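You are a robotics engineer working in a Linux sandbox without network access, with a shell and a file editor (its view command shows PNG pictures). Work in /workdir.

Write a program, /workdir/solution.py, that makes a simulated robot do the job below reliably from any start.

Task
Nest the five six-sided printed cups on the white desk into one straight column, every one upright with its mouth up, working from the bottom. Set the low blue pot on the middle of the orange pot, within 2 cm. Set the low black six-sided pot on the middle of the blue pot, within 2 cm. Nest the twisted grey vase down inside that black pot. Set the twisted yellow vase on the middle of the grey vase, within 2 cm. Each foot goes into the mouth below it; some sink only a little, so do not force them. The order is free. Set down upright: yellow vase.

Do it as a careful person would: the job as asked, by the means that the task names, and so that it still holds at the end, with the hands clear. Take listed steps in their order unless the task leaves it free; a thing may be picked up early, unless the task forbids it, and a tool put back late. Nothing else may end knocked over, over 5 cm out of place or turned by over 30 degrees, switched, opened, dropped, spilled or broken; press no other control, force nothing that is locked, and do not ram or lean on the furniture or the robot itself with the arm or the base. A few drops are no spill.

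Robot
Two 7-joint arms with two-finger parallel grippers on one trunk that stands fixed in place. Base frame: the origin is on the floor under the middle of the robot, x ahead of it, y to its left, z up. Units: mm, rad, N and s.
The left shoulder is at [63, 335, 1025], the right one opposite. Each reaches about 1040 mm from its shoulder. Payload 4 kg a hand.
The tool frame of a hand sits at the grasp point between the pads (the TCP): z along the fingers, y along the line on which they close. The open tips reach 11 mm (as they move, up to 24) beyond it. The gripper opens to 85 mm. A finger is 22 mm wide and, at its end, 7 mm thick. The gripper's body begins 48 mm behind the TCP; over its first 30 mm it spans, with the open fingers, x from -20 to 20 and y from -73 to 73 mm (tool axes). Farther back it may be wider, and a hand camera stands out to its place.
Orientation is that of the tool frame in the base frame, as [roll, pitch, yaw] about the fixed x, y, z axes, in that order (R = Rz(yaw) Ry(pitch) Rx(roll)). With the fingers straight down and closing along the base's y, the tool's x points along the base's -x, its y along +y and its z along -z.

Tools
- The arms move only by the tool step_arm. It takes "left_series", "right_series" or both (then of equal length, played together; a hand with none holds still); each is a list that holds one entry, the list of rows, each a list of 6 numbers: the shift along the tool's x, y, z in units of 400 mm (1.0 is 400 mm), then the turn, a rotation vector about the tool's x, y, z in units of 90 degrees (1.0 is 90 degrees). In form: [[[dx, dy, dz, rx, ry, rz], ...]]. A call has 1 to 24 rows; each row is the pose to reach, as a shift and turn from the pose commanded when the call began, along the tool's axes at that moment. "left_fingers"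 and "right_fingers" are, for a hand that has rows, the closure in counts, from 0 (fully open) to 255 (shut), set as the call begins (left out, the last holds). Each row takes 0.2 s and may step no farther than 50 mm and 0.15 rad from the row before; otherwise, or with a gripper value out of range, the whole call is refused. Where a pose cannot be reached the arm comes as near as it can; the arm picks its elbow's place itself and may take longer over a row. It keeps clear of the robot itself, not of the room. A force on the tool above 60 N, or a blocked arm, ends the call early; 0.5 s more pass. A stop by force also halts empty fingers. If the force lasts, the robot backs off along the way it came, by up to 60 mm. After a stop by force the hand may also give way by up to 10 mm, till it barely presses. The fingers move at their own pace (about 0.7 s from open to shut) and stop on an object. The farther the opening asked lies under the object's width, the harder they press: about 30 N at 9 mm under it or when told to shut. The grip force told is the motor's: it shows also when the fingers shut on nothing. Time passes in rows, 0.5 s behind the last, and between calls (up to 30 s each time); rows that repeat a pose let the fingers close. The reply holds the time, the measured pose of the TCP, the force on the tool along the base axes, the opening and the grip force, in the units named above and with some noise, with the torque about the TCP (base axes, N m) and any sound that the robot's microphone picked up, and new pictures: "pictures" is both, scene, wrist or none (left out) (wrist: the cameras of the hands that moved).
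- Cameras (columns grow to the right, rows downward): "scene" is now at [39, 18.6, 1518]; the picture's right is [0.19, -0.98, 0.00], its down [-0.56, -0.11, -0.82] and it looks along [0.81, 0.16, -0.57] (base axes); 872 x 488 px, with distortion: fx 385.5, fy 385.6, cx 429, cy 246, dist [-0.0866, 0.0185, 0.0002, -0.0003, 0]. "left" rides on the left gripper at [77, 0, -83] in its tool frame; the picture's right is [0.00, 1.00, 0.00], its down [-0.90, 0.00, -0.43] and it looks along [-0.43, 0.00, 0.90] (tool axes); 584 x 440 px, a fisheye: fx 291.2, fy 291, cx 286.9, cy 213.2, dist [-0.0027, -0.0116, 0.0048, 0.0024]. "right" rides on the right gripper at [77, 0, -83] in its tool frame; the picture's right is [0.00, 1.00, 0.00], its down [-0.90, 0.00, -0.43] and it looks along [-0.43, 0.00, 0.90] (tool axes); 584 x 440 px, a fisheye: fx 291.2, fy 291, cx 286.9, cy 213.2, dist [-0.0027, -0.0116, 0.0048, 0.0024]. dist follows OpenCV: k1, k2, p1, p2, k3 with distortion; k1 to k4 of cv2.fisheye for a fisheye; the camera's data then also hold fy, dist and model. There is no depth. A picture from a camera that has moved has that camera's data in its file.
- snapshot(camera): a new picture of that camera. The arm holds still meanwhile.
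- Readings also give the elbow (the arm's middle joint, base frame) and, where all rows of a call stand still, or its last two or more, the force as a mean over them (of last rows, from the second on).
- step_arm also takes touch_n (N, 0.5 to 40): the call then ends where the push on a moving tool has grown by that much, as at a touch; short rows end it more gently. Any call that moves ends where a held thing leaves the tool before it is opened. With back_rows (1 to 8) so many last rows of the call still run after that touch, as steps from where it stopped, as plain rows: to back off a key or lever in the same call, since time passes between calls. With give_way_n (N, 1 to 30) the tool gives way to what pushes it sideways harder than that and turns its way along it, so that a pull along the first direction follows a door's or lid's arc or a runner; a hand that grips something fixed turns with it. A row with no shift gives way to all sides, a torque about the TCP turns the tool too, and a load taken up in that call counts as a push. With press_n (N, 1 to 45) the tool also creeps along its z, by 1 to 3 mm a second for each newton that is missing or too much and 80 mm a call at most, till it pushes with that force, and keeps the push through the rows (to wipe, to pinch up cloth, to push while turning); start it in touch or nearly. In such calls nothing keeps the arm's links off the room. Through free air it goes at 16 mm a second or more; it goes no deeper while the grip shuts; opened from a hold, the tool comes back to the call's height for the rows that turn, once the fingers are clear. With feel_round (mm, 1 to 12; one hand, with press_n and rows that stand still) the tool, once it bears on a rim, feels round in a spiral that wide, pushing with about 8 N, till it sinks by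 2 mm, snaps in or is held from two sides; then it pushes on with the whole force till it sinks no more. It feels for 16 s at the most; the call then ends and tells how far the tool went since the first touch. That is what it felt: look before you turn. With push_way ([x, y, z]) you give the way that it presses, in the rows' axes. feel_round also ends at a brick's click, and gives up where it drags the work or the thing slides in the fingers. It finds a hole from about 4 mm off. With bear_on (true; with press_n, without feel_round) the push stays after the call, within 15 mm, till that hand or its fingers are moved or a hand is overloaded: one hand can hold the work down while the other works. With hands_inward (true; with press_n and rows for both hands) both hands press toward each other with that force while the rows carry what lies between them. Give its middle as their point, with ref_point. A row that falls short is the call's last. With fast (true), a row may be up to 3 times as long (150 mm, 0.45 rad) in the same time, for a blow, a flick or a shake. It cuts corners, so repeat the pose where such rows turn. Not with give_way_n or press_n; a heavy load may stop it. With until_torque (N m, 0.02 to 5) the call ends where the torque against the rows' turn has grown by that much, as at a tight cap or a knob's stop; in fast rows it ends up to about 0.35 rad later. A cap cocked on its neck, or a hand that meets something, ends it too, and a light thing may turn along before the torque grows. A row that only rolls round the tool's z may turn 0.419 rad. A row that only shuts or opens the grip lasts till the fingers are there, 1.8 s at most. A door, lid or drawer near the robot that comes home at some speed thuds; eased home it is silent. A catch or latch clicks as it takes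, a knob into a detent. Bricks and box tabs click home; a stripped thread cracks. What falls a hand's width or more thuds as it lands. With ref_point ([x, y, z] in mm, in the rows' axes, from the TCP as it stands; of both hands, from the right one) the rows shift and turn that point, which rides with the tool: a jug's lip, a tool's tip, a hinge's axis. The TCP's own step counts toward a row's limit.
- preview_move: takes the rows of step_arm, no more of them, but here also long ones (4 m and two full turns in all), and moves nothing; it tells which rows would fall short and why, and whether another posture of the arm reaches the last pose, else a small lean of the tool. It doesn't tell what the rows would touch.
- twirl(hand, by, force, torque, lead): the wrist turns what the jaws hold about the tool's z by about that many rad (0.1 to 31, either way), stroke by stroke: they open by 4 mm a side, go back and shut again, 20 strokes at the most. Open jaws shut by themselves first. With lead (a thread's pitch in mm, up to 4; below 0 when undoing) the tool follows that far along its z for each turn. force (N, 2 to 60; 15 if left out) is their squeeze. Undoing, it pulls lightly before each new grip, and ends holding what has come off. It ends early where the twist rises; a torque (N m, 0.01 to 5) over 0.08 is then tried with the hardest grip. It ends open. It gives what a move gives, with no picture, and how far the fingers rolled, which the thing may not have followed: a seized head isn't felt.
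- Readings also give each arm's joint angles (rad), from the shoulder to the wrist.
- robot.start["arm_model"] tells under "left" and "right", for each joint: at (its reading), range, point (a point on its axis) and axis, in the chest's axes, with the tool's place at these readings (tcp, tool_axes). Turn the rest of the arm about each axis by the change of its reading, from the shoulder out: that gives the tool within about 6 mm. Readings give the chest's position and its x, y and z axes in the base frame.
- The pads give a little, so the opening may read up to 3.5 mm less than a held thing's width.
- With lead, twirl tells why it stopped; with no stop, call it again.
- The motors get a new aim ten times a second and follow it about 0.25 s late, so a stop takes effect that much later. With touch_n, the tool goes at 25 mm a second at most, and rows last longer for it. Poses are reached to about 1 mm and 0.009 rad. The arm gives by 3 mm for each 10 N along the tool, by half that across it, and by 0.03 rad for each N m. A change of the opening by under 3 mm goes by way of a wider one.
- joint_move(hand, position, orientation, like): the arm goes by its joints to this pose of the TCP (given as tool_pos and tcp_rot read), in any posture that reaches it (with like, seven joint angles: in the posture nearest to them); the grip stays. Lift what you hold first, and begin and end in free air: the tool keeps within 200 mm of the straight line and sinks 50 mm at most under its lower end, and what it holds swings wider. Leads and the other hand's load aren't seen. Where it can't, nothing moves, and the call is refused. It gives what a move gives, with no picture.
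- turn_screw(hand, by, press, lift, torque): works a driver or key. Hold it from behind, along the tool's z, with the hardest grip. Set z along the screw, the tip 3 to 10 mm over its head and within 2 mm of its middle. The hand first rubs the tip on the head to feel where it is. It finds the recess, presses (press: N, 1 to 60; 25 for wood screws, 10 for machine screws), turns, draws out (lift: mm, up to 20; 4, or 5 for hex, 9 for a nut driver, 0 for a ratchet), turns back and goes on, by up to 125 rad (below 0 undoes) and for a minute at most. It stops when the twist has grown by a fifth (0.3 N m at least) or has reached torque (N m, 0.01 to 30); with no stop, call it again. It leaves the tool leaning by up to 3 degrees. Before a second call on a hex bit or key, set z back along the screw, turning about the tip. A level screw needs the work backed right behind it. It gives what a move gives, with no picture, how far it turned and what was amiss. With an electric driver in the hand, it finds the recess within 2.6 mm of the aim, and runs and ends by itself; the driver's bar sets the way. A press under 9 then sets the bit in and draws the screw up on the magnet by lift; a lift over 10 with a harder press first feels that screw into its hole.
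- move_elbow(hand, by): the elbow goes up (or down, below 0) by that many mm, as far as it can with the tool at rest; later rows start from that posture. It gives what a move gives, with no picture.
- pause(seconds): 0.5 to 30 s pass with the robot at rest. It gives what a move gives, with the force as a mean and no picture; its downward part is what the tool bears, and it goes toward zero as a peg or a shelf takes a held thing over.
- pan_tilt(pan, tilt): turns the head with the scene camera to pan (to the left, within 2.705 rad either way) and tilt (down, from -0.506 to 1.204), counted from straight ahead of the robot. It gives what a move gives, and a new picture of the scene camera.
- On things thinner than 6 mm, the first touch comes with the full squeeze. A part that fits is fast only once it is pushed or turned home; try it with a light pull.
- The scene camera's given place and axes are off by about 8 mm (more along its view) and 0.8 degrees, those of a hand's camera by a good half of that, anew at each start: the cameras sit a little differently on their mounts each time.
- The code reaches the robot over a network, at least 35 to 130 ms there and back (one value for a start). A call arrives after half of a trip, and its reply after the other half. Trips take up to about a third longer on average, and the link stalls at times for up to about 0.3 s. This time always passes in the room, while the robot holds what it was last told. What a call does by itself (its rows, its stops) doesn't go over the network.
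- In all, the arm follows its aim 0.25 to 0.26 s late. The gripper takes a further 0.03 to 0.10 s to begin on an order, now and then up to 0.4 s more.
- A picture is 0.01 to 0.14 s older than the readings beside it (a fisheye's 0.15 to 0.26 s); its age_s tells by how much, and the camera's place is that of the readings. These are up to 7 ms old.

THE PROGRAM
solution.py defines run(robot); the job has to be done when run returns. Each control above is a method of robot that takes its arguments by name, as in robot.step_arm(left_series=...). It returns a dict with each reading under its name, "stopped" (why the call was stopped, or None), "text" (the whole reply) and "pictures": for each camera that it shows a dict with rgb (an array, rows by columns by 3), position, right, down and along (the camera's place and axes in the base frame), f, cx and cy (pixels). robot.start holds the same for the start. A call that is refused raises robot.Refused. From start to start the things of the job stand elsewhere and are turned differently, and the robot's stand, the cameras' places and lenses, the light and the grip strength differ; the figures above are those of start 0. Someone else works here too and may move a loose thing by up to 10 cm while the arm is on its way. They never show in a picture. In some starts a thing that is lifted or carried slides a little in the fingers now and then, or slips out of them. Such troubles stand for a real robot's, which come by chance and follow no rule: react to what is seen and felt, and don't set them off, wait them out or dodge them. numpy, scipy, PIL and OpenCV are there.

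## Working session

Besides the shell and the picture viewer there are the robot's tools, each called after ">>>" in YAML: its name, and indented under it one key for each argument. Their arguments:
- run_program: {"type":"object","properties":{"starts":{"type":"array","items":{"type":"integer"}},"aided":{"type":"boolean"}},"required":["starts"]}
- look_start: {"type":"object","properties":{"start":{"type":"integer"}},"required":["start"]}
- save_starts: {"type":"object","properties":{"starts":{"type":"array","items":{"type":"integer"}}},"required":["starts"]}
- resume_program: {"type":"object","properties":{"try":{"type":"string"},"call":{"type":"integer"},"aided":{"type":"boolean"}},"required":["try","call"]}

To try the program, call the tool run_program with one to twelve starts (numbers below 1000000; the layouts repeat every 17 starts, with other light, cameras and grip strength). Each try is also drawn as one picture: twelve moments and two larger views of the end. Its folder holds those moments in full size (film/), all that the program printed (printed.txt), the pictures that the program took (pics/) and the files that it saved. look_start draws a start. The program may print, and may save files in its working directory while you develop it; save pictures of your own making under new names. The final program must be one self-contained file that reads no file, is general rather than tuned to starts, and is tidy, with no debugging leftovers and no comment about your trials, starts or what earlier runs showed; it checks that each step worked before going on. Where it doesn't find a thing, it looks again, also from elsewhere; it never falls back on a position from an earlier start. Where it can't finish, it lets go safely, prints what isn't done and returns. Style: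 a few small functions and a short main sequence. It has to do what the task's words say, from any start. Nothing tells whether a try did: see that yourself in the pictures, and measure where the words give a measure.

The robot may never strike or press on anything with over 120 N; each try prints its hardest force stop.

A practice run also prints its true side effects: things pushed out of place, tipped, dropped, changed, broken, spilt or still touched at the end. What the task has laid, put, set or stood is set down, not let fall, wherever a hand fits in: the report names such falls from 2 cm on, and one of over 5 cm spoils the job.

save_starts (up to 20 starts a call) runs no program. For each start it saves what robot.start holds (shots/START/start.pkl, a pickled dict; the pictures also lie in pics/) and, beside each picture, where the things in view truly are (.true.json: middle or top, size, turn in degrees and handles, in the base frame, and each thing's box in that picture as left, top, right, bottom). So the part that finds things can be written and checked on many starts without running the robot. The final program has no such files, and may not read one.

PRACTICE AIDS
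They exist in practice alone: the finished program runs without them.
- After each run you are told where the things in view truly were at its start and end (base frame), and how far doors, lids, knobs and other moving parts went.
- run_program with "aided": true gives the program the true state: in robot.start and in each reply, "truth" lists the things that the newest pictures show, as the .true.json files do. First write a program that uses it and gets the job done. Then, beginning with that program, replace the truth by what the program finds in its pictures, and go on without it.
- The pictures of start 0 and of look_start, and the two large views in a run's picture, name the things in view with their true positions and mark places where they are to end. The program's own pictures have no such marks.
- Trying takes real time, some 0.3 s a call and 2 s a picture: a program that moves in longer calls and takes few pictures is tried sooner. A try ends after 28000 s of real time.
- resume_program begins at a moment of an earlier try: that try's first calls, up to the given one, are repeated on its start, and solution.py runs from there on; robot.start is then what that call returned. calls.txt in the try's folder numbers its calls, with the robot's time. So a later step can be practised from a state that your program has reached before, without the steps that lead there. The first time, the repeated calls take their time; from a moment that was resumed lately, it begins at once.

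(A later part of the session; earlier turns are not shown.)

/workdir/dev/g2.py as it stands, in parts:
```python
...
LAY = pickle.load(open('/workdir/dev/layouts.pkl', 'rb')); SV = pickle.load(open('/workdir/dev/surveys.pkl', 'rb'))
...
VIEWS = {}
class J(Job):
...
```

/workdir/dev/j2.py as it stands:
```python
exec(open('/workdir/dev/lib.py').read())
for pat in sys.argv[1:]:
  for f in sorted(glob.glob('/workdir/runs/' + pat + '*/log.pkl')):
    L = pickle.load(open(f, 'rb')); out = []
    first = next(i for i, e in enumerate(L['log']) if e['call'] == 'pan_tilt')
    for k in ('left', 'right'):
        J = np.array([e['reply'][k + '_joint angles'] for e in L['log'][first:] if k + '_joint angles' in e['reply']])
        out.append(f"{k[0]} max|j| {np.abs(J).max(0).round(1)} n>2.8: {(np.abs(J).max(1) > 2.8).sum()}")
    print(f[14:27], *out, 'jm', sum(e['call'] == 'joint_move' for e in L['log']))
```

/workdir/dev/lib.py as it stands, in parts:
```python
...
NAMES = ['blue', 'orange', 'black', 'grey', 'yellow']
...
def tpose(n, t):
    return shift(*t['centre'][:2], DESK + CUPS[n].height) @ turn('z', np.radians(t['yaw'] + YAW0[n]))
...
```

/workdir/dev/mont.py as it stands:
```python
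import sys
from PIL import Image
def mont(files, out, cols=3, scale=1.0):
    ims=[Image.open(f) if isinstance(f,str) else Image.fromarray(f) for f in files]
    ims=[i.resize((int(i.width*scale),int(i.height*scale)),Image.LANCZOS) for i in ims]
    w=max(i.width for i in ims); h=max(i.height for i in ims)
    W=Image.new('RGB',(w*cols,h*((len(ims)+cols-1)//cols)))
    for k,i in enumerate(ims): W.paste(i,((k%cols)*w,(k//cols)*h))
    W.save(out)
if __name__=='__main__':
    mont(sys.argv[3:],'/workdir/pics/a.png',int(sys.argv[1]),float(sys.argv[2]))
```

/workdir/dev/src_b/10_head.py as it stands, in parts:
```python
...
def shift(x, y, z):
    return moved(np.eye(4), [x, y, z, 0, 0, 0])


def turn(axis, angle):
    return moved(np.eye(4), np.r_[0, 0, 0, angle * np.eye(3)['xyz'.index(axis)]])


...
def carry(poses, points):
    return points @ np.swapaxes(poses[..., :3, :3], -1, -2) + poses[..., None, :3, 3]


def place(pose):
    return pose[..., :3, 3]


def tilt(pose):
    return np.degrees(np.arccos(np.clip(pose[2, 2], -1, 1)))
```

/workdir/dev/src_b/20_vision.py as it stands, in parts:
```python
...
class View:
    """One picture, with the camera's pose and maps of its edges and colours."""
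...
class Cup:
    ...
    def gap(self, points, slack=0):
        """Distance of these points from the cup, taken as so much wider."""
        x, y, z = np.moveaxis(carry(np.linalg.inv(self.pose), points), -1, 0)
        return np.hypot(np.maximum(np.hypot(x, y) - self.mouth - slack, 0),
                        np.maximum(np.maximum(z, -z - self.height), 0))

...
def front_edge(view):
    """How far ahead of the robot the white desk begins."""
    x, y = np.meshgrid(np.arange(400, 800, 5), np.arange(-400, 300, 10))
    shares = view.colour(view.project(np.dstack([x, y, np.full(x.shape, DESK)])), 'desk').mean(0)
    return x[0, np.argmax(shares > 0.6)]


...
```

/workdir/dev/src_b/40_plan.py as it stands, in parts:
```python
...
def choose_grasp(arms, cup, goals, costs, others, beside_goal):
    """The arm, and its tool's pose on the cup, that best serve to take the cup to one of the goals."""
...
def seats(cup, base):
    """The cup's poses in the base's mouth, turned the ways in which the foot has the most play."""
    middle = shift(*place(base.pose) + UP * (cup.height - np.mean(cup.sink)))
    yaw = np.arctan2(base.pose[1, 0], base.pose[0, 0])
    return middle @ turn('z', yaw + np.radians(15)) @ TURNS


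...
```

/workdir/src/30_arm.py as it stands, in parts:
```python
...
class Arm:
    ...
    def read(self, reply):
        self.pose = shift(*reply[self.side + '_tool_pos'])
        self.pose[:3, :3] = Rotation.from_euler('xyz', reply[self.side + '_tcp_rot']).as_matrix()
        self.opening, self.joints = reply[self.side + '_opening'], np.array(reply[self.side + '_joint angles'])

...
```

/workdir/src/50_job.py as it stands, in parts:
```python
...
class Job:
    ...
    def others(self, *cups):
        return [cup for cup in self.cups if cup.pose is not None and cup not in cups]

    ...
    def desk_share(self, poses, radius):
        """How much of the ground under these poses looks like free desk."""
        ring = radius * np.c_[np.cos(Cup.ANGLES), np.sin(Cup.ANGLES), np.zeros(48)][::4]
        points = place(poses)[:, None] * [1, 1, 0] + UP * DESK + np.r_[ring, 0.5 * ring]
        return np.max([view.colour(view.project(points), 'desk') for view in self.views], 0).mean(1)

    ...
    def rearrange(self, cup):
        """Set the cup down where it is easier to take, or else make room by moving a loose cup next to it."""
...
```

```bash
cd /workdir && python3 dev/ev.py 040_start518 | head -24 | cut -c1-170; python3 dev/slips.py 040; python3 dev/j2.py 040; python3 dev/ev.py 040 | grep -c "FAILED"; python3 dev/acc.py 040
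```

```text
== /workdir/runs/040_start518 309 calls
7 14.1 survey col 0 ora[660, -195, 845] blu[799, -78, 845] bla[632, -317, 845] gre[774, 245, 868] yel[849, 128, 896]
9 26.8 check blue s0.97 d[-1.5 -4.2 -0.4] tilt0.3 err [-0.7  0.1 -0. ] tt0
11 29.5 check blue s0.96 d[0.  0.3 0.7] tilt0.1 err [-0.7  0.4  0.6] tt0
13 33.1 check blue s0.97 d[-0.8  0.4  0.2] tilt0.4 err [-1.3  0.7  0.8] tt0
16 36.7 see_held blue s0.98 d[ 1.4 -2.   0.3] tilt0.4 err [-0.8  0.9 -0.2] tt0
17 40.0 trouble the left arm stopped: stopped in row 9 (left hand): the held thing left the tool; the commanded pose is now the measured one
22 48.1 survey col 1 ora[660, -195, 845] blu[725, -125, 845] bla[632, -317, 845] gre[774, 245, 868] yel[849, 128, 896]
26 57.9 hunt blue s0.88 d[ 11.7 -63.8  -2.4] tilt81.9 err [-1.2  1.  -0.3] tt82
27 64.6 trouble the blue cup is out of reach
30 65.7 survey col 1 ora[660, -195, 845] blu[737, -189, 828]t82 bla[632, -317, 845] gre[774, 245, 868] yel[849, 128, 896]
38 79.4 hunt blue s0.86 d[ 0.6  0.1 -2.7] tilt82.0 err [-0.7  1.1 -0.6] tt82
39 85.7 trouble the blue cup is out of reach
42 86.8 survey col 1 ora[660, -195, 845] blu[738, -189, 827]t82 bla[632, -317, 845] gre[774, 245, 868] yel[849, 128, 896]
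50 101.2 hunt blue s0.88 d[-0.4 -0.1 -2.4] tilt81.6 err [-0.9  1.1 -0.4] tt82
52 112.7 trouble the blue cup is out of reach
55 113.8 survey col 1 ora[660, -195, 845] blu[737, -189, 828]t82 bla[632, -317, 845] gre[774, 245, 868] yel[849, 128, 896]
63 127.4 hunt blue s0.86 d[-0.1  0.3 -2.4] tilt81.6 err [-1.1  1.3 -0.5] tt82
64 133.5 trouble the blue cup is out of reach
67 134.7 survey col 1 ora[660, -195, 845] blu[737, -189, 828]t82 bla[632, -317, 845] gre[774, 245, 868] yel[849, 128, 896]
75 149.5 hunt blue s0.88 d[ 0.3 -0.  -2.4] tilt82.4 err [-0.9  1.3 -0.1] tt82
76 155.6 trouble the blue cup is out of reach
79 156.7 survey col 1 ora[660, -195, 845] blu[738, -189, 828]t82 bla[632, -317, 845] gre[774, 245, 868] yel[849, 128, 896]
87 170.9 hunt blue s0.87 d[-0.4 -0.2 -2.4] tilt82.2 err [-1.3  1.1 -0.2] tt82
040_start518 17 blue move row 9/9 from [796. -81. 876.] at [712. -94. 909.] foot 74 v [0. 0. 0.] tilt 0 -> [732.0, -164.0, 824.0] tilt 82 d [ 20. -70.]
040_start519 64 grey move row 7/14 from [750. 123. 906.] at [813.  73. 986.] foot 128 v [ -0. -79.  -0.] tilt 1 -> [718.0, 70.0, 818.0] tilt 84 d [-95.  -3.]
040_start518/ l max|j| [0.9 1.1 0.3 2.  1.1 1.  1.8] n>2.8: 0 r max|j| [1.9 0.7 1.7 2.  1.1 1.1 1.8] n>2.8: 0 jm 6
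040_start519/ l max|j| [1.3 1.3 1.3 2.  2.4 2.  3.1] n>2.8: 4 r max|j| [1.4 1.2 0.6 2.  1.1 1.1 1.8] n>2.8: 0 jm 2
040_start520/ l max|j| [0.8 1.  1.  2.  1.1 1.1 1.8] n>2.8: 0 r max|j| [1.4 1.1 0.7 2.  1.1 1.3 1.8] n>2.8: 0 jm 0
040_start521/ l max|j| [0.8 0.9 0.5 2.  1.1 1.1 1.8] n>2.8: 0 r max|j| [0.9 1.  0.8 2.  1.1 1.1 1.9] n>2.8: 0 jm 0
040_start522/ l max|j| [0.9 1.1 1.  2.  1.1 1.2 1.9] n>2.8: 0 r max|j| [0.7 0.8 1.1 2.  1.1 1.1 1.9] n>2.8: 0 jm 0
040_start523/ l max|j| [1.1 1.  1.3 2.  1.2 1.5 2. ] n>2.8: 0 r max|j| [0.7 0.8 0.6 2.  1.1 1.1 1.8] n>2.8: 0 jm 1
040_start524/ l max|j| [1.9 1.1 1.5 2.  1.1 1.3 1.8] n>2.8: 0 r max|j| [1.  1.1 0.4 2.  1.1 1.  1.8] n>2.8: 0 jm 1
040_start525/ l max|j| [1.  1.1 0.8 2.  1.1 1.4 1.9] n>2.8: 0 r max|j| [1.2 0.7 0.5 2.  1.  1.1 1.8] n>2.8: 0 jm 0
040_start526/ l max|j| [1.2 1.  0.4 2.  1.1 1.1 1.8] n>2.8: 0 r max|j| [1.3 1.  0.5 2.  1.1 1.1 1.8] n>2.8: 0 jm 0
0
0 22 16 fw/side/z rms [0.78 0.86 0.52] max [1.85 1.87 1.03] score 0.62 0.83 base only [0.93 0.64]
22 30 11 fw/side/z rms [0.78 1.11 0.63] max [1.58 2.46 1.36] score 0.73 0.9 base only [1.49 0.94]
30 38 3 fw/side/z rms [0.89 1.08 0.43] max [1.47 1.74 0.55] score 0.93 0.93 base only [1.95 0.83]
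38 60 2 fw/side/z rms [0.55 0.43 0.47] max [0.67 0.6  0.54] score 0.8 0.87 base only [0.51 0.6 ]
```

View /workdir/runs/040_start518/film.png

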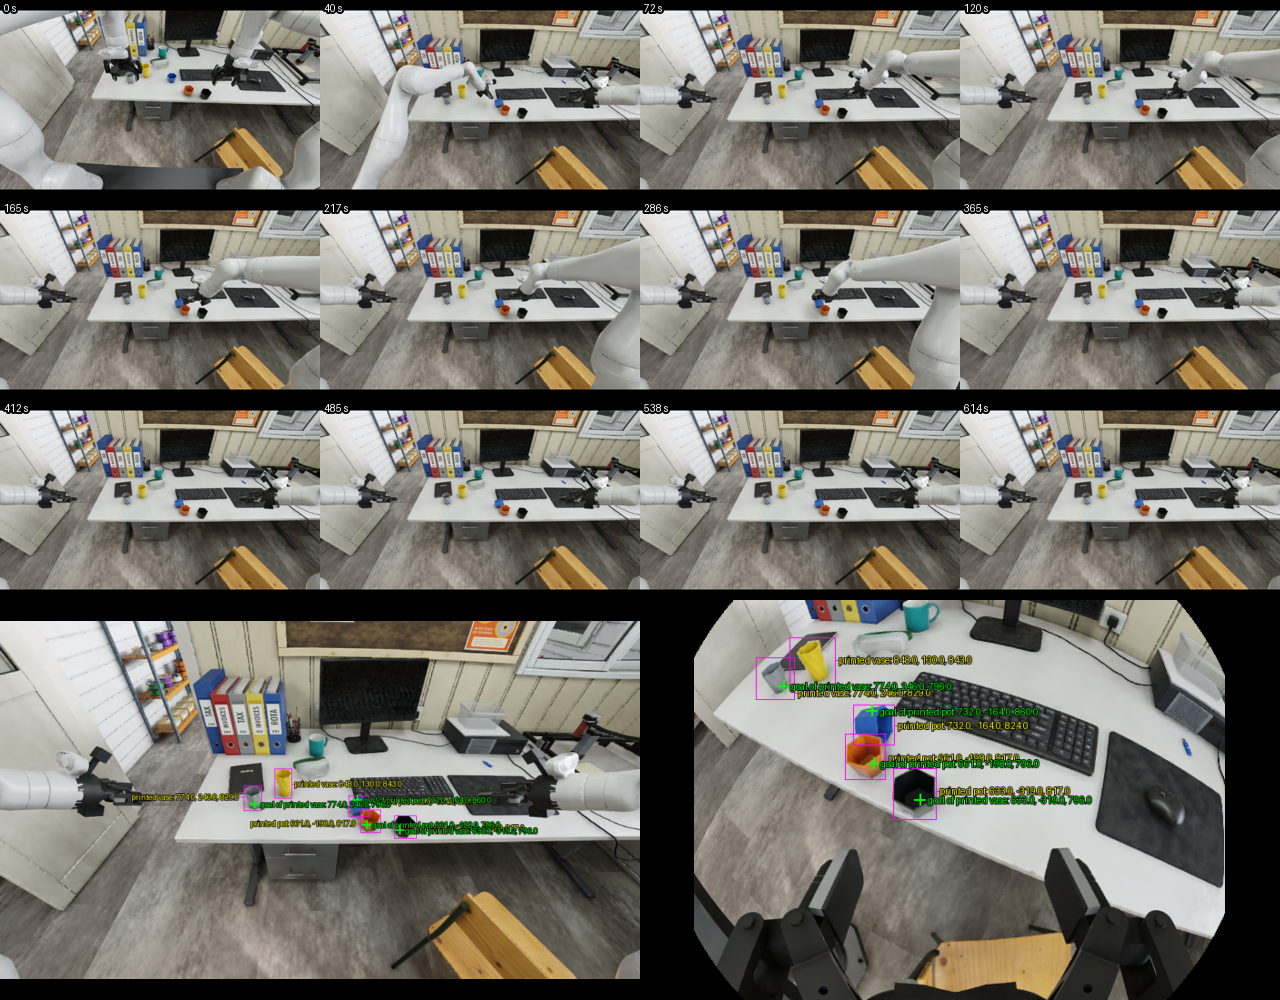

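```bash
cd /workdir && cat > dev/g3.py <<'E'
"""Planning only: toppled cups that have come to rest against another cup, or nearly so."""
__name__ = 'x'
exec(open('/workdir/dev/g2.py').read())
if len(sys.argv) > 3: exec(open(sys.argv[3]).read())
def case(seed):
    rng = np.random.default_rng(seed); i = seed % 17; k = 1 + seed // 17 % 4
    if i not in VIEWS: VIEWS[i] = [View(*v) for v in SV[i]]
    job = J(R); job.views = VIEWS[i]; job.edge = front_edge(job.views[0]); job.notes = []; job.worst = 1
    for c in job.cups: c.pose = tpose(c.name, LAY[i][c.name])
    for a, b in zip(job.cups, job.cups[1:k]): b.pose = seats(b, a)[0]
    job.column = job.cups[:k]; cup = job.cups[k]
    body = np.concatenate([cup.outline[:48] * t + cup.outline[144:] * (1 - t) for t in np.linspace(0, 1, 6)])
    while True:
        a = rng.uniform(-2, 2); h = rng.uniform(-np.pi, np.pi); spin = rng.uniform(0, 6); want = rng.uniform(-2, 20)
        for d in range(50, 200, 2):
            xy = place(job.cups[0].pose)[:2] + d * np.array([np.cos(a), np.sin(a)])
            cup.pose = shift(*xy, 0) @ turn('z', h) @ cup.lying @ turn('z', spin)
            pts = carry(cup.pose, body)
            if job.cups[0].gap(pts, -3).min() > want + 3: break
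        if xy[0] > job.edge + 25 and min(o.gap(pts, -3).min() for o in job.others(cup)) > 0 and job.desk_share(shift(*xy, 0)[None], 35)[0] > 0.7: break
    if seed == 0:
        i, k = 8, 1; job.views = VIEWS.setdefault(i, [View(*v) for v in SV[i]]); job.edge = front_edge(job.views[0])
        for c in job.cups: c.pose = tpose(c.name, LAY[i][c.name])
        cup.pose = shift(732, -164, 0) @ turn('z', np.arctan2(-25, 5.5)) @ cup.lying
    label = f'{seed} lay{i} {cup.name} {place(cup.pose)[:2].round()} at{np.degrees(a):.0f} h{np.degrees(h):.0f} gap{want:.0f}'
    t0 = time.time(); ok = False
    for n in range(5):
        if tilt(cup.pose) < 45 and choose_grasp(job.arms, cup, seats(cup, job.column[-1]), 0, job.others(cup), job.others(cup, *job.column))[0]: ok = True; break
        try: job.rearrange(cup)
        except Trouble as t: job.notes.append(str(t)); break
    return ok, n, cup.name, f'{label} {time.time() - t0:.0f}s ' + ' '.join(job.notes)
from multiprocessing import Pool
import os
__name__ = '__main__'; case.__module__ = '__main__'
with Pool(os.cpu_count()) as p: out = p.map(case, range(int(sys.argv[1])), 1)
print('ok', sum(o[0] for o in out), 'of', len(out), 'steps', np.bincount([o[1] for o in out if o[0]]), {n: sum(not o[0] for o in out if o[2] == n) for n in NAMES}, '518:', out[0][0])
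for o in [o for o in out if not o[0]][:int(sys.argv[2])]: print(o[-1][:150])
E
cat > /tmp/tight.py <<'E'
HAND = np.array([(x, s * y, z, r) for s in (1, -1) for x, y, z, r in [(5, 46, 5, 7), (-5, 46, 5, 7), (5, 46, -8, 8), (-5, 46, -8, 8), (5, 47, -22, 9), (-5, 47, -22, 9), (0, 54, -40, 16), (0, 52, -58, 24)]] + HAND[6:].tolist(), float)
room.__defaults__ = (HAND, 0)
_room = room
def room(tools, cups, balls=HAND, slack=0):
    return _room(tools, cups, HAND[16:] if len(balls) == len(HAND) - 6 else balls, slack)
E
time python3 dev/g3.py 136 0; time python3 dev/g3.py 136 30 /tmp/tight.py
```

```text
ok 80 of 136 steps [ 0 32 46  2] {'blue': 11, 'orange': 0, 'black': 20, 'grey': 10, 'yellow': 15} 518: False
ok 92 of 136 steps [ 0 37 52  3] {'blue': 11, 'orange': 0, 'black': 17, 'grey': 7, 'yellow': 9} 518: False
0 lay8 blue [ 738. -190.] at31 h-83 gap-2 0s the blue cup is out of reach
4 lay4 blue [715. -39.] at102 h4 gap-0 0s the blue cup is out of reach
6 lay6 blue [984. -23.] at9 h-56 gap6 0s the blue cup is out of reach
7 lay7 blue [872.  34.] at29 h143 gap3 0s the blue cup is out of reach
9 lay9 blue [883. -41.] at50 h150 gap18 0s l L45 h-50 > D275 y120 t0 L45 h-0 sh1.0; the blue cup is out of reach
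11 lay11 blue [ 792. -142.] at-85 h-0 gap-1 0s l L25 h-28 > D75 y-280 t0 L25 h-50 sh1.0; the blue cup is out of reach
18 lay1 black [ 816. -183.] at-23 h78 gap-0 0s r L35 h22 > D115 y40 t0 L35 h50 sh1.0; the black cup is out of reach
21 lay4 black [747. -69.] at30 h173 gap0 0s r L35 h25 > D195 y120 t0 L35 h30 sh1.0; the black cup is out of reach
23 lay6 black [957.  57.] at44 h51 gap1 0s l L35 h-24 > D75 y0 t0 L35 h10 sh1.0; the black cup is out of reach
24 lay7 black [903. -89.] at-39 h-34 gap9 0s the black cup is out of reach
26 lay9 black [ 932. -155.] at-2 h-96 gap14 0s l L45 h-50 > D275 y80 t0 L45 h-30 sh1.0; the black cup is out of reach
33 lay16 black [886. -62.] at-13 h25 gap4 0s r L35 h36 > D155 y120 t0 L35 h20 sh1.0; the black cup is out of reach
40 lay6 grey [953.  89.] at53 h70 gap-1 0s l L35 h-24 > D75 y0 t0 L35 h10 sh1.0; the grey cup is out of reach
43 lay9 grey [893. -77.] at35 h-164 gap16 0s l L35 h-30 > D235 y120 t0 L35 h-10 sh1.0; the grey cup is out of reach
45 lay11 grey [889. -37.] at17 h10 gap16 0s the grey cup is out of reach
48 lay14 grey [810.  89.] at-26 h34 gap13 0s l L45 h-17 > D115 y-120 t0 L45 h-70 sh1.0; the grey cup is out of reach
52 lay1 yellow [ 871. -115.] at27 h27 gap-2 0s the yellow cup is out of reach
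57 lay6 yellow [1006.   34.] at42 h-11 gap5 0s the yellow cup is out of reach
58 lay7 yellow [849. -54.] at-44 h137 gap3 0s the yellow cup is out of reach
60 lay9 yellow [908. -15.] at83 h18 gap20 0s the yellow cup is out of reach
63 lay12 yellow [ 718. -135.] at14 h177 gap9 0s the yellow cup is out of reach
67 lay16 yellow [ 823. -120.] at-20 h-134 gap5 0s the yellow cup is out of reach
68 lay0 blue [872. -58.] at-4 h125 gap12 0s the blue cup is out of reach
74 lay6 blue [998.  13.] at15 h9 gap14 0s l L35 h-24 > D75 y0 t0 L35 h10 sh1.0; the blue cup is out of reach
76 lay8 blue [ 665. -111.] at70 h175 gap14 0s the blue cup is out of reach
79 lay11 blue [726.  -4.] at96 h-154 gap-1 0s the blue cup is out of reach
81 lay13 blue [ 667. -114.] at-15 h-104 gap11 0s the blue cup is out of reach
85 lay0 black [ 800. -158.] at-104 h-10 gap9 0s the black cup is out of reach
86 lay1 black [ 808. -165.] at26 h-117 gap6 0s r L35 h22 > D115 y40 t0 L35 h50 sh1.0; the black cup is out of reach
87 lay2 black [719. -12.] at16 h102 gap9 0s the black cup is out of reach
real	0m10.182s
user	0m17.621s
sys	0m1.575s

real	0m13.167s
user	0m24.458s
sys	0m0.851s
```

```bash
cd /workdir && cat dev/fing.py | head -50; ls runs/040_start520/pics | head -20
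```

```text
import pickle, sys, numpy as np, cv2
sys.path.insert(0, 'dev')
from cam import *
from mont import mont
from scipy.spatial.transform import Rotation as Rot
B = pickle.load(open('dev/bundle.pkl', 'rb'))
def toolcam(e, err):
    cam = e['pictures'][e['side']]; R = e['R']; c = dict(cam)
    c['position'] = R.T @ (cam['position'] - e['p']) + err[:3]
    Q = Rot.from_rotvec(err[3:6] / 100).as_matrix()
    for a in ('right', 'down', 'along'): c[a] = Q @ R.T @ cam[a]
    return c
out = []; CAMS = []
for (run, side), err in B['cams'].items():
    L = [e for e in pickle.load(open(run + '/log.pkl', 'rb')) if e.get('side') == side]
    cs = [toolcam(e, err) for e in L]
    c = dict(cs[0])
    for a in ('position', 'right', 'down', 'along'): c[a] = np.mean([k[a] for k in cs], 0)
    print(run, side, (c['position'] - err[:3]).round(2), np.std([k['position'] for k in cs], 0).round(2), np.std([k['along'] for k in cs], 0).round(4), np.mean([e['opening'] for e in L]).round(2), c['f'], c['cx'], c['cy'])
    c['rgb'] = (255 * (np.percentile([k['rgb'] for k in cs], 75, axis=0) / 255) ** 0.6).astype('uint8')
    CAMS.append(c)
    if len(out) < 4:
      for sg in (-1, 1):
        z = 4; M = np.array([[z, 0, -z * (100 if sg < 0 else 375)], [0, z, -z * (250 if run.endswith('21') else 250)]], float)
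        im = cv2.warpAffine(c['rgb'], M, (440, 480), flags=cv2.INTER_CUBIC)
        y = sg * 42.6
        P = np.array([(11, y + sg * 7, -26), (11, y + sg * 7, 11), (11, y, 11), (-11, y, 11), (-11, y, -26), (11, y, -26), (11, y, 11)], float)
        Q = np.concatenate([np.linspace(a, b, 10) for a, b in zip(P[:-1], P[1:])])
        for p in project(c, Q) * z + M[:, 2]: cv2.circle(im, tuple(np.round(p).astype(int)), 1, (0, 255, 0), -1)
        out.append(im)
mont(out, 'pics/a.png', 4)
pickle.dump(CAMS, open('dev/toolcams.pkl', 'wb'))
000_left.json
000_left.png
000_right.json
000_right.png
000_scene.json
000_scene.png
007_scene.json
007_scene.png
008_left.json
008_left.png
009_right.json
009_right.png
012_left.json
012_left.png
014_left.json
014_left.png
017_left.json
017_left.png
020_left.json
020_left.png
```

```bash
cd /workdir && ls && ls src dev && cat dev/build.sh && wc -l src/*.py
```

```text
dev
pics
runs
shots
solution.py
src
start0
dev:
a1.py
a2.py
a3.py
a4.py
acc.py
ahead.py
allstarts.pkl
b1.py
base.py
build.sh
bundle.pkl
bundle.py
calls.py
cam.py
e1.py
edge.py
ev.py
false.pkl
final_a.py
final_b.py
fing.py
fits.pkl
g1.py
g2.py
g3.py
h1.py
h2.py
h3.py
hunts
hunts.py
j1.py
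j2.py
layouts.pkl
lib.py
m2.py
m3.py
m4.py
mk.py
mock.py
mont.py
mounts.pkl
proxy.py
r222.py
r271.pkl
replay.py
s1.py
slips.py
smoke.py
src_b
st.py
st2.py
starts.pkl
sub.py
surveys.pkl
t1.py
t10.py
t11.py
t2.py
t3.py
t4.py
t5.py
t6.py
t7.py
t8.py
t9.py
toolcams.pkl
top.py
tr.py
v1.py
v2.py
w1.py
w2.py
x1.py
x2.py
x3.py
x4.py
x5.py
x6.py

src:
10_head.py
20_vision.py
30_arm.py
40_plan.py
50_job.py
#!/bin/bash
cd /workdir
cat src/[0-9]*.py "$@" > solution.py && python3 -c "import ast;ast.parse(open('solution.py').read())" && wc -l solution.py
   48 src/10_head.py
  292 src/20_vision.py
  161 src/30_arm.py
   89 src/40_plan.py
  341 src/50_job.py
  931 total
```

```bash
cd /workdir && dev/build.sh && wc -l solution.py && sed -n 1,480p solution.py
```

```text
931 solution.py
931 solution.py
"""Nest five printed cups into one column: orange, blue, black, grey, yellow."""
from contextlib import suppress

import cv2
import numpy as np
from scipy.ndimage import maximum_filter1d
from scipy.spatial.transform import Rotation

UP = np.array([0.0, 0.0, 1.0])
DESK = 790.0
RNG = np.random.default_rng(0)


# ---------------------------------------------------------------- poses (4 x 4, mm)

def shift(x, y, z):
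    return moved(np.eye(4), [x, y, z, 0, 0, 0])


def turn(axis, angle):
    return moved(np.eye(4), np.r_[0, 0, 0, angle * np.eye(3)['xyz'.index(axis)]])


def moved(pose, steps):
    """The pose shifted and turned about its own origin, along the base axes."""
    steps = np.asarray(steps, float)
    out = np.zeros(steps.shape[:-1] + (4, 4)) + pose
    out[..., :3, :3] = Rotation.from_rotvec(steps[..., 3:]).as_matrix() @ pose[:3, :3]
    out[..., :3, 3] += steps[..., :3]
    return out


def offset(pose, by):
    return moved(pose, np.r_[by, 0, 0, 0])


def carry(poses, points):
    return points @ np.swapaxes(poses[..., :3, :3], -1, -2) + poses[..., None, :3, 3]


def place(pose):
    return pose[..., :3, 3]


def tilt(pose):
    return np.degrees(np.arccos(np.clip(pose[2, 2], -1, 1)))


# ---------------------------------------------------------------- seeing

SURE = 0.43                                        # the least score at which a cup counts as seen
RESTING = np.array([4, 4, 0, 0, 0, 0.35])          # doubt (mm, rad) about a cup that stands level
LYING = np.array([4, 4, 0, 0.2, 0.2, 0.2])         # ... about one that lies on the desk
LEANING = np.array([5, 5, 6, 0.2, 0.2, 0.2])       # ... about one that rests on something else
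LOOSE = np.array([3, 3, 3, 0.08, 0.08, 0.12])      # ... about one that was seen just before


class View:
    """One picture, with the camera's pose and maps of its edges and colours."""

    def __init__(self, picture, pose=None):
        self.lens = picture
        self.pose = camera_pose(picture) if pose is None else pose
        self.rgb = picture['rgb'].astype(np.float32)
        self.maps = {}

    def project(self, points):
        x, y, z = np.moveaxis((points - place(self.pose)) @ self.pose[:3, :3], -1, 0).astype(np.float32)
        k, r = [float(v) for v in self.lens['dist']], np.hypot(x, y) + 1e-6
        if self.lens['model'] == 'fisheye':
            t = np.arctan2(r, z)
            q = t * t
            bent = t * (1 + q * (k[0] + q * (k[1] + q * (k[2] + q * k[3]))))
        else:
            t = np.minimum(r / np.maximum(z, 1), 3)
            bent = t * (1 + t * t * (k[0] + t * t * k[1]))
        return np.stack([self.lens['cx'] + self.lens['f'] * bent * x / r,
                         self.lens['cy'] + self.lens['fy'] * bent * y / r], -1)

    def edges(self, pixels, blur):
        """Edge strength times (cos, sin) of twice the edge's direction, blurred by so many pixels."""
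        if 'edges' not in self.maps:
            self.maps['edges'] = thin_edges(self.rgb)
        sigma = 1.4 ** round(np.log(max(2 * blur, 1.0)) / np.log(1.4))
        if sigma not in self.maps:
            self.maps[sigma] = cv2.GaussianBlur(self.maps['edges'], (0, 0), sigma) * np.float32(2.5 * sigma)
        return sample(self.maps[sigma], 2 * pixels + 0.5)

    def colour(self, pixels, name):
        if name not in self.maps:
            self.maps.update(colour_maps(self.rgb))
        return sample(self.maps[name], pixels)


def camera_pose(picture):
    pose = np.eye(4)
    pose[:3] = np.stack([picture[k] for k in ('right', 'down', 'along', 'position')], 1)
    return pose


def sample(image, pixels):
    return cv2.remap(image, pixels.astype(np.float32), None, cv2.INTER_LINEAR)


def thin_edges(rgb):
    big = cv2.GaussianBlur(cv2.resize(rgb, None, fx=2, fy=2, interpolation=cv2.INTER_CUBIC), (0, 0), 1.0)
    gx, gy = cv2.Sobel(big, -1, 1, 0, scale=0.25), cv2.Sobel(big, -1, 0, 1, scale=0.25)
    mean = np.full((1, 3), 1 / 3, np.float32)
    size, angle = cv2.cartToPolar(cv2.transform(gx * gx - gy * gy, mean), cv2.transform(2 * gx * gy, mean))
    size = np.sqrt(size)
    across = np.dstack([np.cos(angle / 2), np.sin(angle / 2)])
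    grid = np.dstack(np.meshgrid(*(np.arange(n, dtype=np.float32) for n in size.shape[::-1])))
    ridge = (size >= sample(size, grid + across)) & (size > sample(size, grid - across))
    weight = ridge * size ** 2 / (size ** 2 + 16)
    return np.dstack([weight * np.cos(angle), weight * np.sin(angle)])


def colour_maps(rgb):
    """How well each pixel fits each cup's colour, judged against the white of the desk."""
    def within(value, low, high, soft):
        return np.clip(np.minimum(value - low, high - value) / soft + 0.5, 0, 1)

    rgb = cv2.GaussianBlur(rgb, (0, 0), 0.7)
    pixels = rgb[::4, ::4].reshape(-1, 3)
    level = pixels.min(1)
    white = np.median(pixels[level >= np.percentile(level, 80)], 0)
    hue, saturation, value = cv2.split(cv2.cvtColor(rgb / white, cv2.COLOR_RGB2HSV))
    vivid, plain = within(saturation, 0.35, 2, 0.2), within(saturation * value, -1, 0.13, 0.06)
    return {'orange': vivid * within(hue, 3, 31, 6) * within(value, 0.15, 9, 0.1),
            'yellow': vivid * within(hue, 34, 66, 6) * within(value, 0.12, 9, 0.1),
            'blue': vivid * within(hue, 205, 245, 10) * within(saturation * value, 0.06, 9, 0.04),
            'black': plain * within(value, -1, 0.42, 0.2),
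            'grey': plain * within(value, 0.1, 0.8, 0.1),
            'desk': plain * within(value, 0.7, 9, 0.2),
            'rgb': rgb / white}


def edge_match(view, vertices, first, second, weight, blur):
    """For each set of vertices, how well the picture's edges follow the segments between them."""
    pixels = view.project(vertices)
    a, b = pixels[:, first], pixels[:, second]
    scale = view.lens['f'] / np.linalg.norm(vertices[0].mean(0) - place(view.pose))
    seen = view.edges((a + b) / 2, blur * scale)
    dx, dy = np.moveaxis(b - a, -1, 0)
    along = (seen[..., 0] * (dy * dy - dx * dx) - seen[..., 1] * 2 * dx * dy) / (dx * dx + dy * dy + 1e-6)
    return (np.minimum(along, 1) * weight).sum(-1) / weight.sum(-1)


def refine(match, pose, spread, blur=1.5, rounds=14, count=160):
    """Cross-entropy search for the pose near this one that matches best, ever more sharply."""
    spread = np.maximum(spread, 1e-6)
    mean, cover = np.zeros(6), np.eye(6)
    for width in np.geomspace(blur, min(blur, 0.3), rounds):
        tries = mean + RNG.normal(size=(count, 6)) @ np.linalg.cholesky(cover).T
        scores = match(moved(pose, tries * spread), width) - 0.002 * (tries ** 2).sum(1)
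        best = tries[np.argsort(-scores)[:count // 8]]
        cover = 0.3 * cover + 0.7 * (best - mean).T @ (best - mean) / len(best)
        mean = best.mean(0)
    return moved(pose, mean * spread)


class Cup:
    """A tapered cup. Its frame sits in the middle of its mouth, with z pointing out of it."""
    ANGLES = np.arange(48) * np.pi / 24
    FIRST = np.r_[0:204, 205:217]
    SECOND = np.r_[np.roll(np.arange(192).reshape(4, 48), -1, 1).ravel(), 193:205, 206:218]

    def __init__(self, name, height, mouth, foot, sink, lobes=0, twist=0.0):
        self.name, self.height, self.mouth, self.foot = name, height, mouth, foot
        self.sink, self.lobes, self.slope = sink, lobes, (foot - mouth) / height
        self.outline = np.concatenate([self.ring(mouth, 0), self.ring(mouth - 2.9, 0),
                                       self.ring(foot - 2.6, 3.3 - height, twist), self.ring(foot, -height, twist)])
        self.standing, self.lying = self.tipped(0), self.tipped(np.arctan2(1, -self.slope))
        self.pose, self.first_pose, self.lost = None, None, False

    def tipped(self, angle):
        """The cup tipped by this angle, with its lowest point on the desk."""
        pose = turn('y', angle) @ shift(0, 0, self.height / 2)
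        return offset(pose, UP * (DESK - carry(pose, self.outline)[:, 2].min()))

    def ring(self, radius, z, twist=0.0):
        a = self.ANGLES
        if self.lobes:
            radius = radius * (1 + 0.062 * np.cos(self.lobes * a - twist))
        else:
            radius = radius * np.cos(np.pi / 6) / np.cos(a % (np.pi / 3) - np.pi / 6)
        return np.stack(np.broadcast_arrays(radius * np.cos(a), radius * np.sin(a), z), -1)

    def gap(self, points, slack=0):
        """Distance of these points from the cup, taken as so much wider."""
        x, y, z = np.moveaxis(carry(np.linalg.inv(self.pose), points), -1, 0)
        return np.hypot(np.maximum(np.hypot(x, y) - self.mouth - slack, 0),
                        np.maximum(np.maximum(z, -z - self.height), 0))

    def facing(self, view, poses):
        """The camera's place in the cup's frame, and how each strip of the wall faces it."""
        eye = np.einsum('kij,ki->kj', poses[:, :3, :3], place(view.pose) - place(poses))
        normals = np.c_[np.cos(self.ANGLES), np.sin(self.ANGLES), np.full(48, self.slope)]
        return eye, (eye @ normals.T - self.mouth) / np.linalg.norm(eye, axis=1, keepdims=True)

    def flanks(self, eye):
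        """Points down the two sides of the silhouette, and how plainly these show."""
        half = np.arccos(np.clip((self.mouth - self.slope * eye[:, 2:]) / np.hypot(eye[:, :1], eye[:, 1:2]), -1, 1))
        angles = np.arctan2(eye[:, 1:2], eye[:, :1]) + half * [1, -1]
        normals = np.stack([np.cos(angles), np.sin(angles)], -1)
        ends = [ring[(normals @ ring[:, :2].T).argmax(-1)] for ring in (self.outline[:48], self.outline[144:])]
        return np.linspace(*ends, 13, axis=2).reshape(-1, 26, 3), np.sin(half) ** 2

    def edge_match(self, view, poses, blur):
        """Match of the rim's two edges and of what shows of the floor, the foot and the sides."""
        eye, facing = self.facing(view, poses)
        flanks, plain = self.flanks(eye)
        above, below = eye[:, 2:] > 0, eye[:, 2:] < -self.height
        floor = self.outline[96:144]
        share = (-floor[0, 2] / np.maximum(eye[:, 2] - floor[0, 2], 1))[:, None, None]
        through = np.linalg.norm(floor[:, :2] + share * (eye[:, None, :2] - floor[:, :2]), axis=-1)
        rim, foot = (np.clip(3 * np.abs(eye[:, 2:] - z) / np.linalg.norm(eye, axis=1, keepdims=True), 0.1, 1)
                     for z in (0, -self.height))                 # a ring seen edge-on counts for little
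        weight = np.concatenate([rim * (above | (facing > 0)), rim * above.repeat(48, 1),
                                 0.6 * (above & (through < 0.84 * self.mouth)),
                                 0.6 * foot * (below | (facing > 0.1)), plain.repeat(24, 1)], 1) + 1e-6
        vertices = np.concatenate([carry(poses, self.outline), carry(poses, flanks)], 1)
        return edge_match(view, vertices, self.FIRST, self.SECOND, weight, blur)

    def colour_match(self, view, poses):
        """Share of the cup's colour inside its silhouette, lessened by the share just outside."""
        eye, facing = self.facing(view, poses)
        down = np.clip(0.5 + 2.5 * facing * np.sign(eye[:, 2:] + self.height / 2), 0, 1)[:, ::2, None]
        shares = []
        for grow in (-0.5 * self.foot, -6, 7):
            top = self.ring(self.mouth + grow, 0.6 * grow)
            bottom = self.ring(self.foot + grow, -self.height - 0.6 * grow)
            points = top[::2] + down * (bottom - top)[::2]
            shares.append(view.colour(view.project(carry(poses, points)), self.name).mean(1))
        return (shares[0] + shares[1]) / 2 - 0.5 * shares[2]


def in_batches(match, poses, *more):
    return np.concatenate([[]] + [match(poses[i:i + 2000], *more) for i in range(0, len(poses), 2000)])


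def find(cup, poses, spread, *views):
    """The best fit of the cup that starts from one of these poses, and a score that needs both edges and colour."""
    def edges(tries, blur):
        return np.mean([cup.edge_match(view, tries, blur) for view in views], 0)

    def colour(tries):
        return np.mean([cup.colour_match(view, tries) for view in views], 0)

    def both(tries, blur):
        return edges(tries, blur) + 0.4 * colour(tries)

    shares = in_batches(colour, poses)
    poses = poses[shares > max(0.2, min(0.45, 0.6 * shares.max(initial=0)))]
    rough, best = in_batches(both, poses, 3.0), (None, 0.0)
    for _ in range(4):
        if rough.max(initial=0) <= 0 or best[1] > 0.65:
            break
        start = poses[rough.argmax()]
        rough[(np.linalg.norm(place(poses) - place(start), axis=1) < 20) & (poses[:, :3, 2] @ start[:3, 2] > 0.8)] = 0
        pose = refine(both, start, spread, blur=2.5, rounds=7, count=300)
        pose = refine(edges, pose, np.minimum(spread, [1, 1, 1, 0.03, 0.03, 0.05]), blur=1.0)
        score = float(edges(pose[None], 1.2)[0] * np.clip(0.3 + 1.2 * colour(pose[None])[0], 0, 1))
        best = max(best, (pose, score), key=lambda fit: fit[1])
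    return best


def changed(points, views, earlier):
    """Whether most of the cameras show something else at these points than they did earlier."""
    now, then = (np.array([view.colour(view.project(points), 'rgb') for view in group]) for group in (views, earlier))
    return np.median(np.abs(now - then).max(-1), 0) > 0.12


def find_fallen(cup, spots, views):
    """The best fit of the cup at one of these spots, be it standing, lying, upside down or leaning on something."""
    middles = carry(spots, UP[None] * (DESK + 40))
    spots = spots[np.min([view.colour(view.project(middles), cup.name)[:, 0] for view in views], 0) > 0.3]
    headings = [turn('z', a) for a in Cup.ANGLES[::3]]
    kinds = (([cup.standing], RESTING), ([a @ cup.lying for a in headings], LYING), ([cup.tipped(np.pi)], RESTING),
             ([a @ cup.tipped(tip) for a in headings for tip in (0.4, 0.8, 1.2, 1.8)], LEANING))
    best = None, 0.0
    for ways, spread in kinds:
        pose, score = find(cup, np.concatenate([spots @ way for way in ways]), spread, *views)
        if score > best[1] + 0.03:
            best = pose, score
    return best


def agree(cup, pose, views):
    """The cup as the nearest view shows it about this pose, and how well the best two views agree on it."""
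    fits = [find(cup, grid(pose, (20, 20), 4), RESTING, view) for view in views]
    seen = [(np.linalg.norm(place(view.pose) - place(pose)), i) for i, view in enumerate(views) if fits[i][1] > SURE]
    return fits[min(seen)[1]][0] if seen else None, np.mean(sorted(score for _, score in fits)[-2:])


def find_standing(cup, views):
    """Where on the desk the views agree that the cup stands, or None."""
    poses = grid(shift(780, -50, 0) @ cup.standing, (280, 650), 7)
    middles = carry(poses, UP[None] * -cup.height / 2)
    poses = poses[sum(view.colour(view.project(middles), cup.name)[:, 0] > 0.15 for view in views) >= 2]
    best = None, SURE
    for view in views:
        pose, score = find(cup, poses, RESTING, view)
        if score > SURE:
            best = max(best, agree(cup, pose, views), key=lambda fit: fit[1])
        if best[1] > 0.53:
            break
    return best[0]


def front_edge(view):
    """How far ahead of the robot the white desk begins."""
    x, y = np.meshgrid(np.arange(400, 800, 5), np.arange(-400, 300, 10))
    shares = view.colour(view.project(np.dstack([x, y, np.full(x.shape, DESK)])), 'desk').mean(0)
    return x[0, np.argmax(shares > 0.6)]


def grid(pose, reach, step):
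    """Copies of the pose on a level grid around it."""
    x, y = np.meshgrid(np.arange(-reach[0], reach[0] + 1, step), np.arange(-reach[1], reach[1] + 1, step))
    return moved(pose, np.c_[x.ravel(), y.ravel(), np.zeros((x.size, 4))])


def fit_fingers(picture, mount):
    """The hand camera's true place on the tool, from the edges of the open fingers."""
    lines = np.array([[(-11, 42.6, -26), (-11, 42.6, 4)], [(-5, 42.6, 9.8), (5, 42.6, 9.8)],
                      [(7.7, 43, 10.7), (7.7, 49, 10.7)], [(11.2, 43.5, -26), (11.2, 43.5, 4)],
                      [(11.2, 48.7, -26), (11.2, 48.7, 4)], [(11.2, 52, -26), (11.2, 52, -8)],
                      [(11.2, 44, -28.1), (11.2, 48.5, -28.1)]])
    points = np.concatenate([np.linspace(a, b, 9) for a, b in np.concatenate([lines, lines * [1, -1, 1]])])
    first = np.flatnonzero(np.arange(len(points)) % 9 < 8)
    view = View(picture, np.eye(4))

    def match(tools, blur):
        return edge_match(view, carry(tools, points), first, first + 1, np.ones(len(first)), blur)

    tool = refine(match, np.linalg.inv(mount), [5, 5, 5, 0, 0, 0.008], blur=3, rounds=20, count=600)
    return np.linalg.inv(tool), match(tool[None], 0.5)[0]


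# ---------------------------------------------------------------- the arms

POSTURE = np.array([-0.68, 0.1, 0.12, 1.98, -1.06, 1.05, 1.82])    # the joints at rest: elbow up, wrist unwound
UPPER_ARM, FOREARM, WRIST_TO_TOOL = 420.8, 314.4, 309.5


class Trouble(Exception):
    """A step did not work."""


def hand(towards, lean):
    """Tool axes with the fingers leaning from straight down towards a heading, camera on top."""
    return turn('z', towards) @ turn('y', -lean) @ turn('x', np.pi)


def heading(tools):
    return np.arctan2(tools[..., 0, 1], -tools[..., 1, 1])


def leaning(tools):
    return np.arctan2(tools[..., 2, 0], -tools[..., 2, 2])


def drawn_back(tool, way):
    """The tool moved off its work, half upwards and half backwards, so that the camera still sees the work."""
    direction = UP - tool[:3, 2]
    return offset(tool, way * direction / np.linalg.norm(direction))


def between(start, end, step):
    """Evenly spaced poses from start to end, within a row's limits."""
    change = np.r_[place(end) - place(start), Rotation.from_matrix(end[:3, :3] @ start[:3, :3].T).as_rotvec()]
    count = int(max(np.linalg.norm(change[:3]) / step, np.linalg.norm(change[3:]) / min(0.13, 0.025 * step))) + 1
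    return list(moved(start, np.outer(np.arange(1, count + 1) / count, change)))


class Arm:
    def __init__(self, robot, side):
        self.robot, self.side, self.sign = robot, side, 1 if side == 'left' else -1
        self.model, self.chest = robot.start['arm_model'][side], np.array(robot.start['chest position'])
        self.shoulder = self.chest + self.model['point'][1]
        self.rest = shift(500, 450 * self.sign, 1100) @ hand(-0.45 * self.sign, 0.9)
        self.read(robot.start)
        self.aim = self.pose
        self.mount = np.linalg.inv(self.pose) @ camera_pose(robot.start['pictures'][side])
        self.mount_score = 0.0
        self.cup = self.hold = None
        self.tried = []

    def read(self, reply):
        self.pose = shift(*reply[self.side + '_tool_pos'])
        self.pose[:3, :3] = Rotation.from_euler('xyz', reply[self.side + '_tcp_rot']).as_matrix()
        self.opening, self.joints = reply[self.side + '_opening'], np.array(reply[self.side + '_joint angles'])

    def play(self, rows, **options):
        """One call through these tool poses. Tells why it was stopped, if it was."""
        steps = np.linalg.inv(self.aim) @ np.array(rows)
        series = np.c_[place(steps) / 400, Rotation.from_matrix(steps[:, :3, :3]).as_rotvec() / (np.pi / 2)]
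        reply = self.robot.step_arm(**{self.side + '_series': [series.tolist()]}, **options)
        self.read(reply)
        miss = place(self.pose) - place(rows[-1])
        if reply['stopped'] or np.linalg.norm(miss) > 4:
            self.aim = self.pose
            return reply['stopped'] or ('it fell short' if np.linalg.norm(miss) > 12 else None)
        self.aim = offset(self.pose, -0.75 * miss)
        return None

    def rows(self, poses, step):
        rows = []
        for pose in poses:
            rows += between(rows[-1] if rows else self.aim, pose, step)
        return rows

    def move(self, *poses, step=40):
        rows = self.rows(poses, step) + [poses[-1]]
        for i in range(0, len(rows), 24):
            stopped = self.play(rows[i:i + 24])
            if stopped:
                raise Trouble(f'the {self.side} arm stopped: {stopped}')

    def feel(self, poses, step, force):
        """Move through these poses until a light touch. Tells whether there was one."""
        rows = self.rows(poses, step)
        return any(self.play(rows[i:i + 24], touch_n=force) for i in range(0, len(rows), 24))

    def fingers(self, counts):
        self.play([self.aim] * 3, **{self.side + '_fingers': counts})

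    def look(self):
        picture = self.robot.snapshot(camera=self.side)['pictures'][self.side]
        if self.mount_score < 0.8 and self.opening > 84:
            mount, score = fit_fingers(picture, self.mount)
            if score > max(self.mount_score, 0.5):
                self.mount, self.mount_score = mount, score
        return View(picture, self.pose @ self.mount)

    def unfold(self):
        """Turn the camera to the far side of the hand, the way that the wrist allows."""
        way = self.sign * np.sign(self.joints[6])
        with suppress(Trouble):
            self.move(shift(420, 330 * self.sign, 1150) @ hand(np.pi + 1.7 * way, 0), self.rest)
        self.unwind()

    def tool_at(self, joints):
        """The tool's pose at these joint angles."""
        pose = np.eye(4)
        pose[:3] = np.transpose([*self.model['tool_axes'], self.model['tcp']])
        for i in reversed(range(7)):
            point, axis = np.array(self.model['point'][i]), np.array(self.model['axis'][i])
            pose = moved(np.eye(4), np.r_[point, (joints[i] - self.model['at'][i]) * axis]) @ offset(pose, -point)
        return offset(pose, self.chest)

    def swing(self, joints):
        """Go to these joint angles, if the robot finds a way."""
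        tool = self.tool_at(joints)
        with suppress(self.robot.Refused):
            self.read(self.robot.joint_move(hand=self.side, position=place(tool).tolist(), like=joints.tolist(),
                                            orientation=Rotation.from_matrix(tool[:3, :3]).as_euler('xyz').tolist()))
            self.aim = self.pose

    def unwind(self):
        """In free air, bring wandered joints back to their posture at rest: in one go, or else in short legs."""
        for legs in (1, 1, 6):
            way = np.linspace(self.joints, POSTURE, legs + 1)[1:]
            if np.abs(self.joints - POSTURE).max() > 1 and min(self.tool_at(joints)[2, 3] for joints in way) > 1000:
                for joints in way:
                    self.swing(joints)

    def balls(self):
        """The hand with what it holds."""
        if self.cup is None:
            return HAND
        return np.r_[HAND, np.c_[carry(self.hold, self.cup.outline[::4]), np.zeros(48)]]

    def parked(self):
        return np.linalg.norm(place(self.aim) - place(self.rest)) < 10

    def stretch(self, tools):
        """The way from the shoulder to the wrist, and its length."""
        way = place(tools) - WRIST_TO_TOOL * tools[..., :3, 2] - self.shoulder
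```

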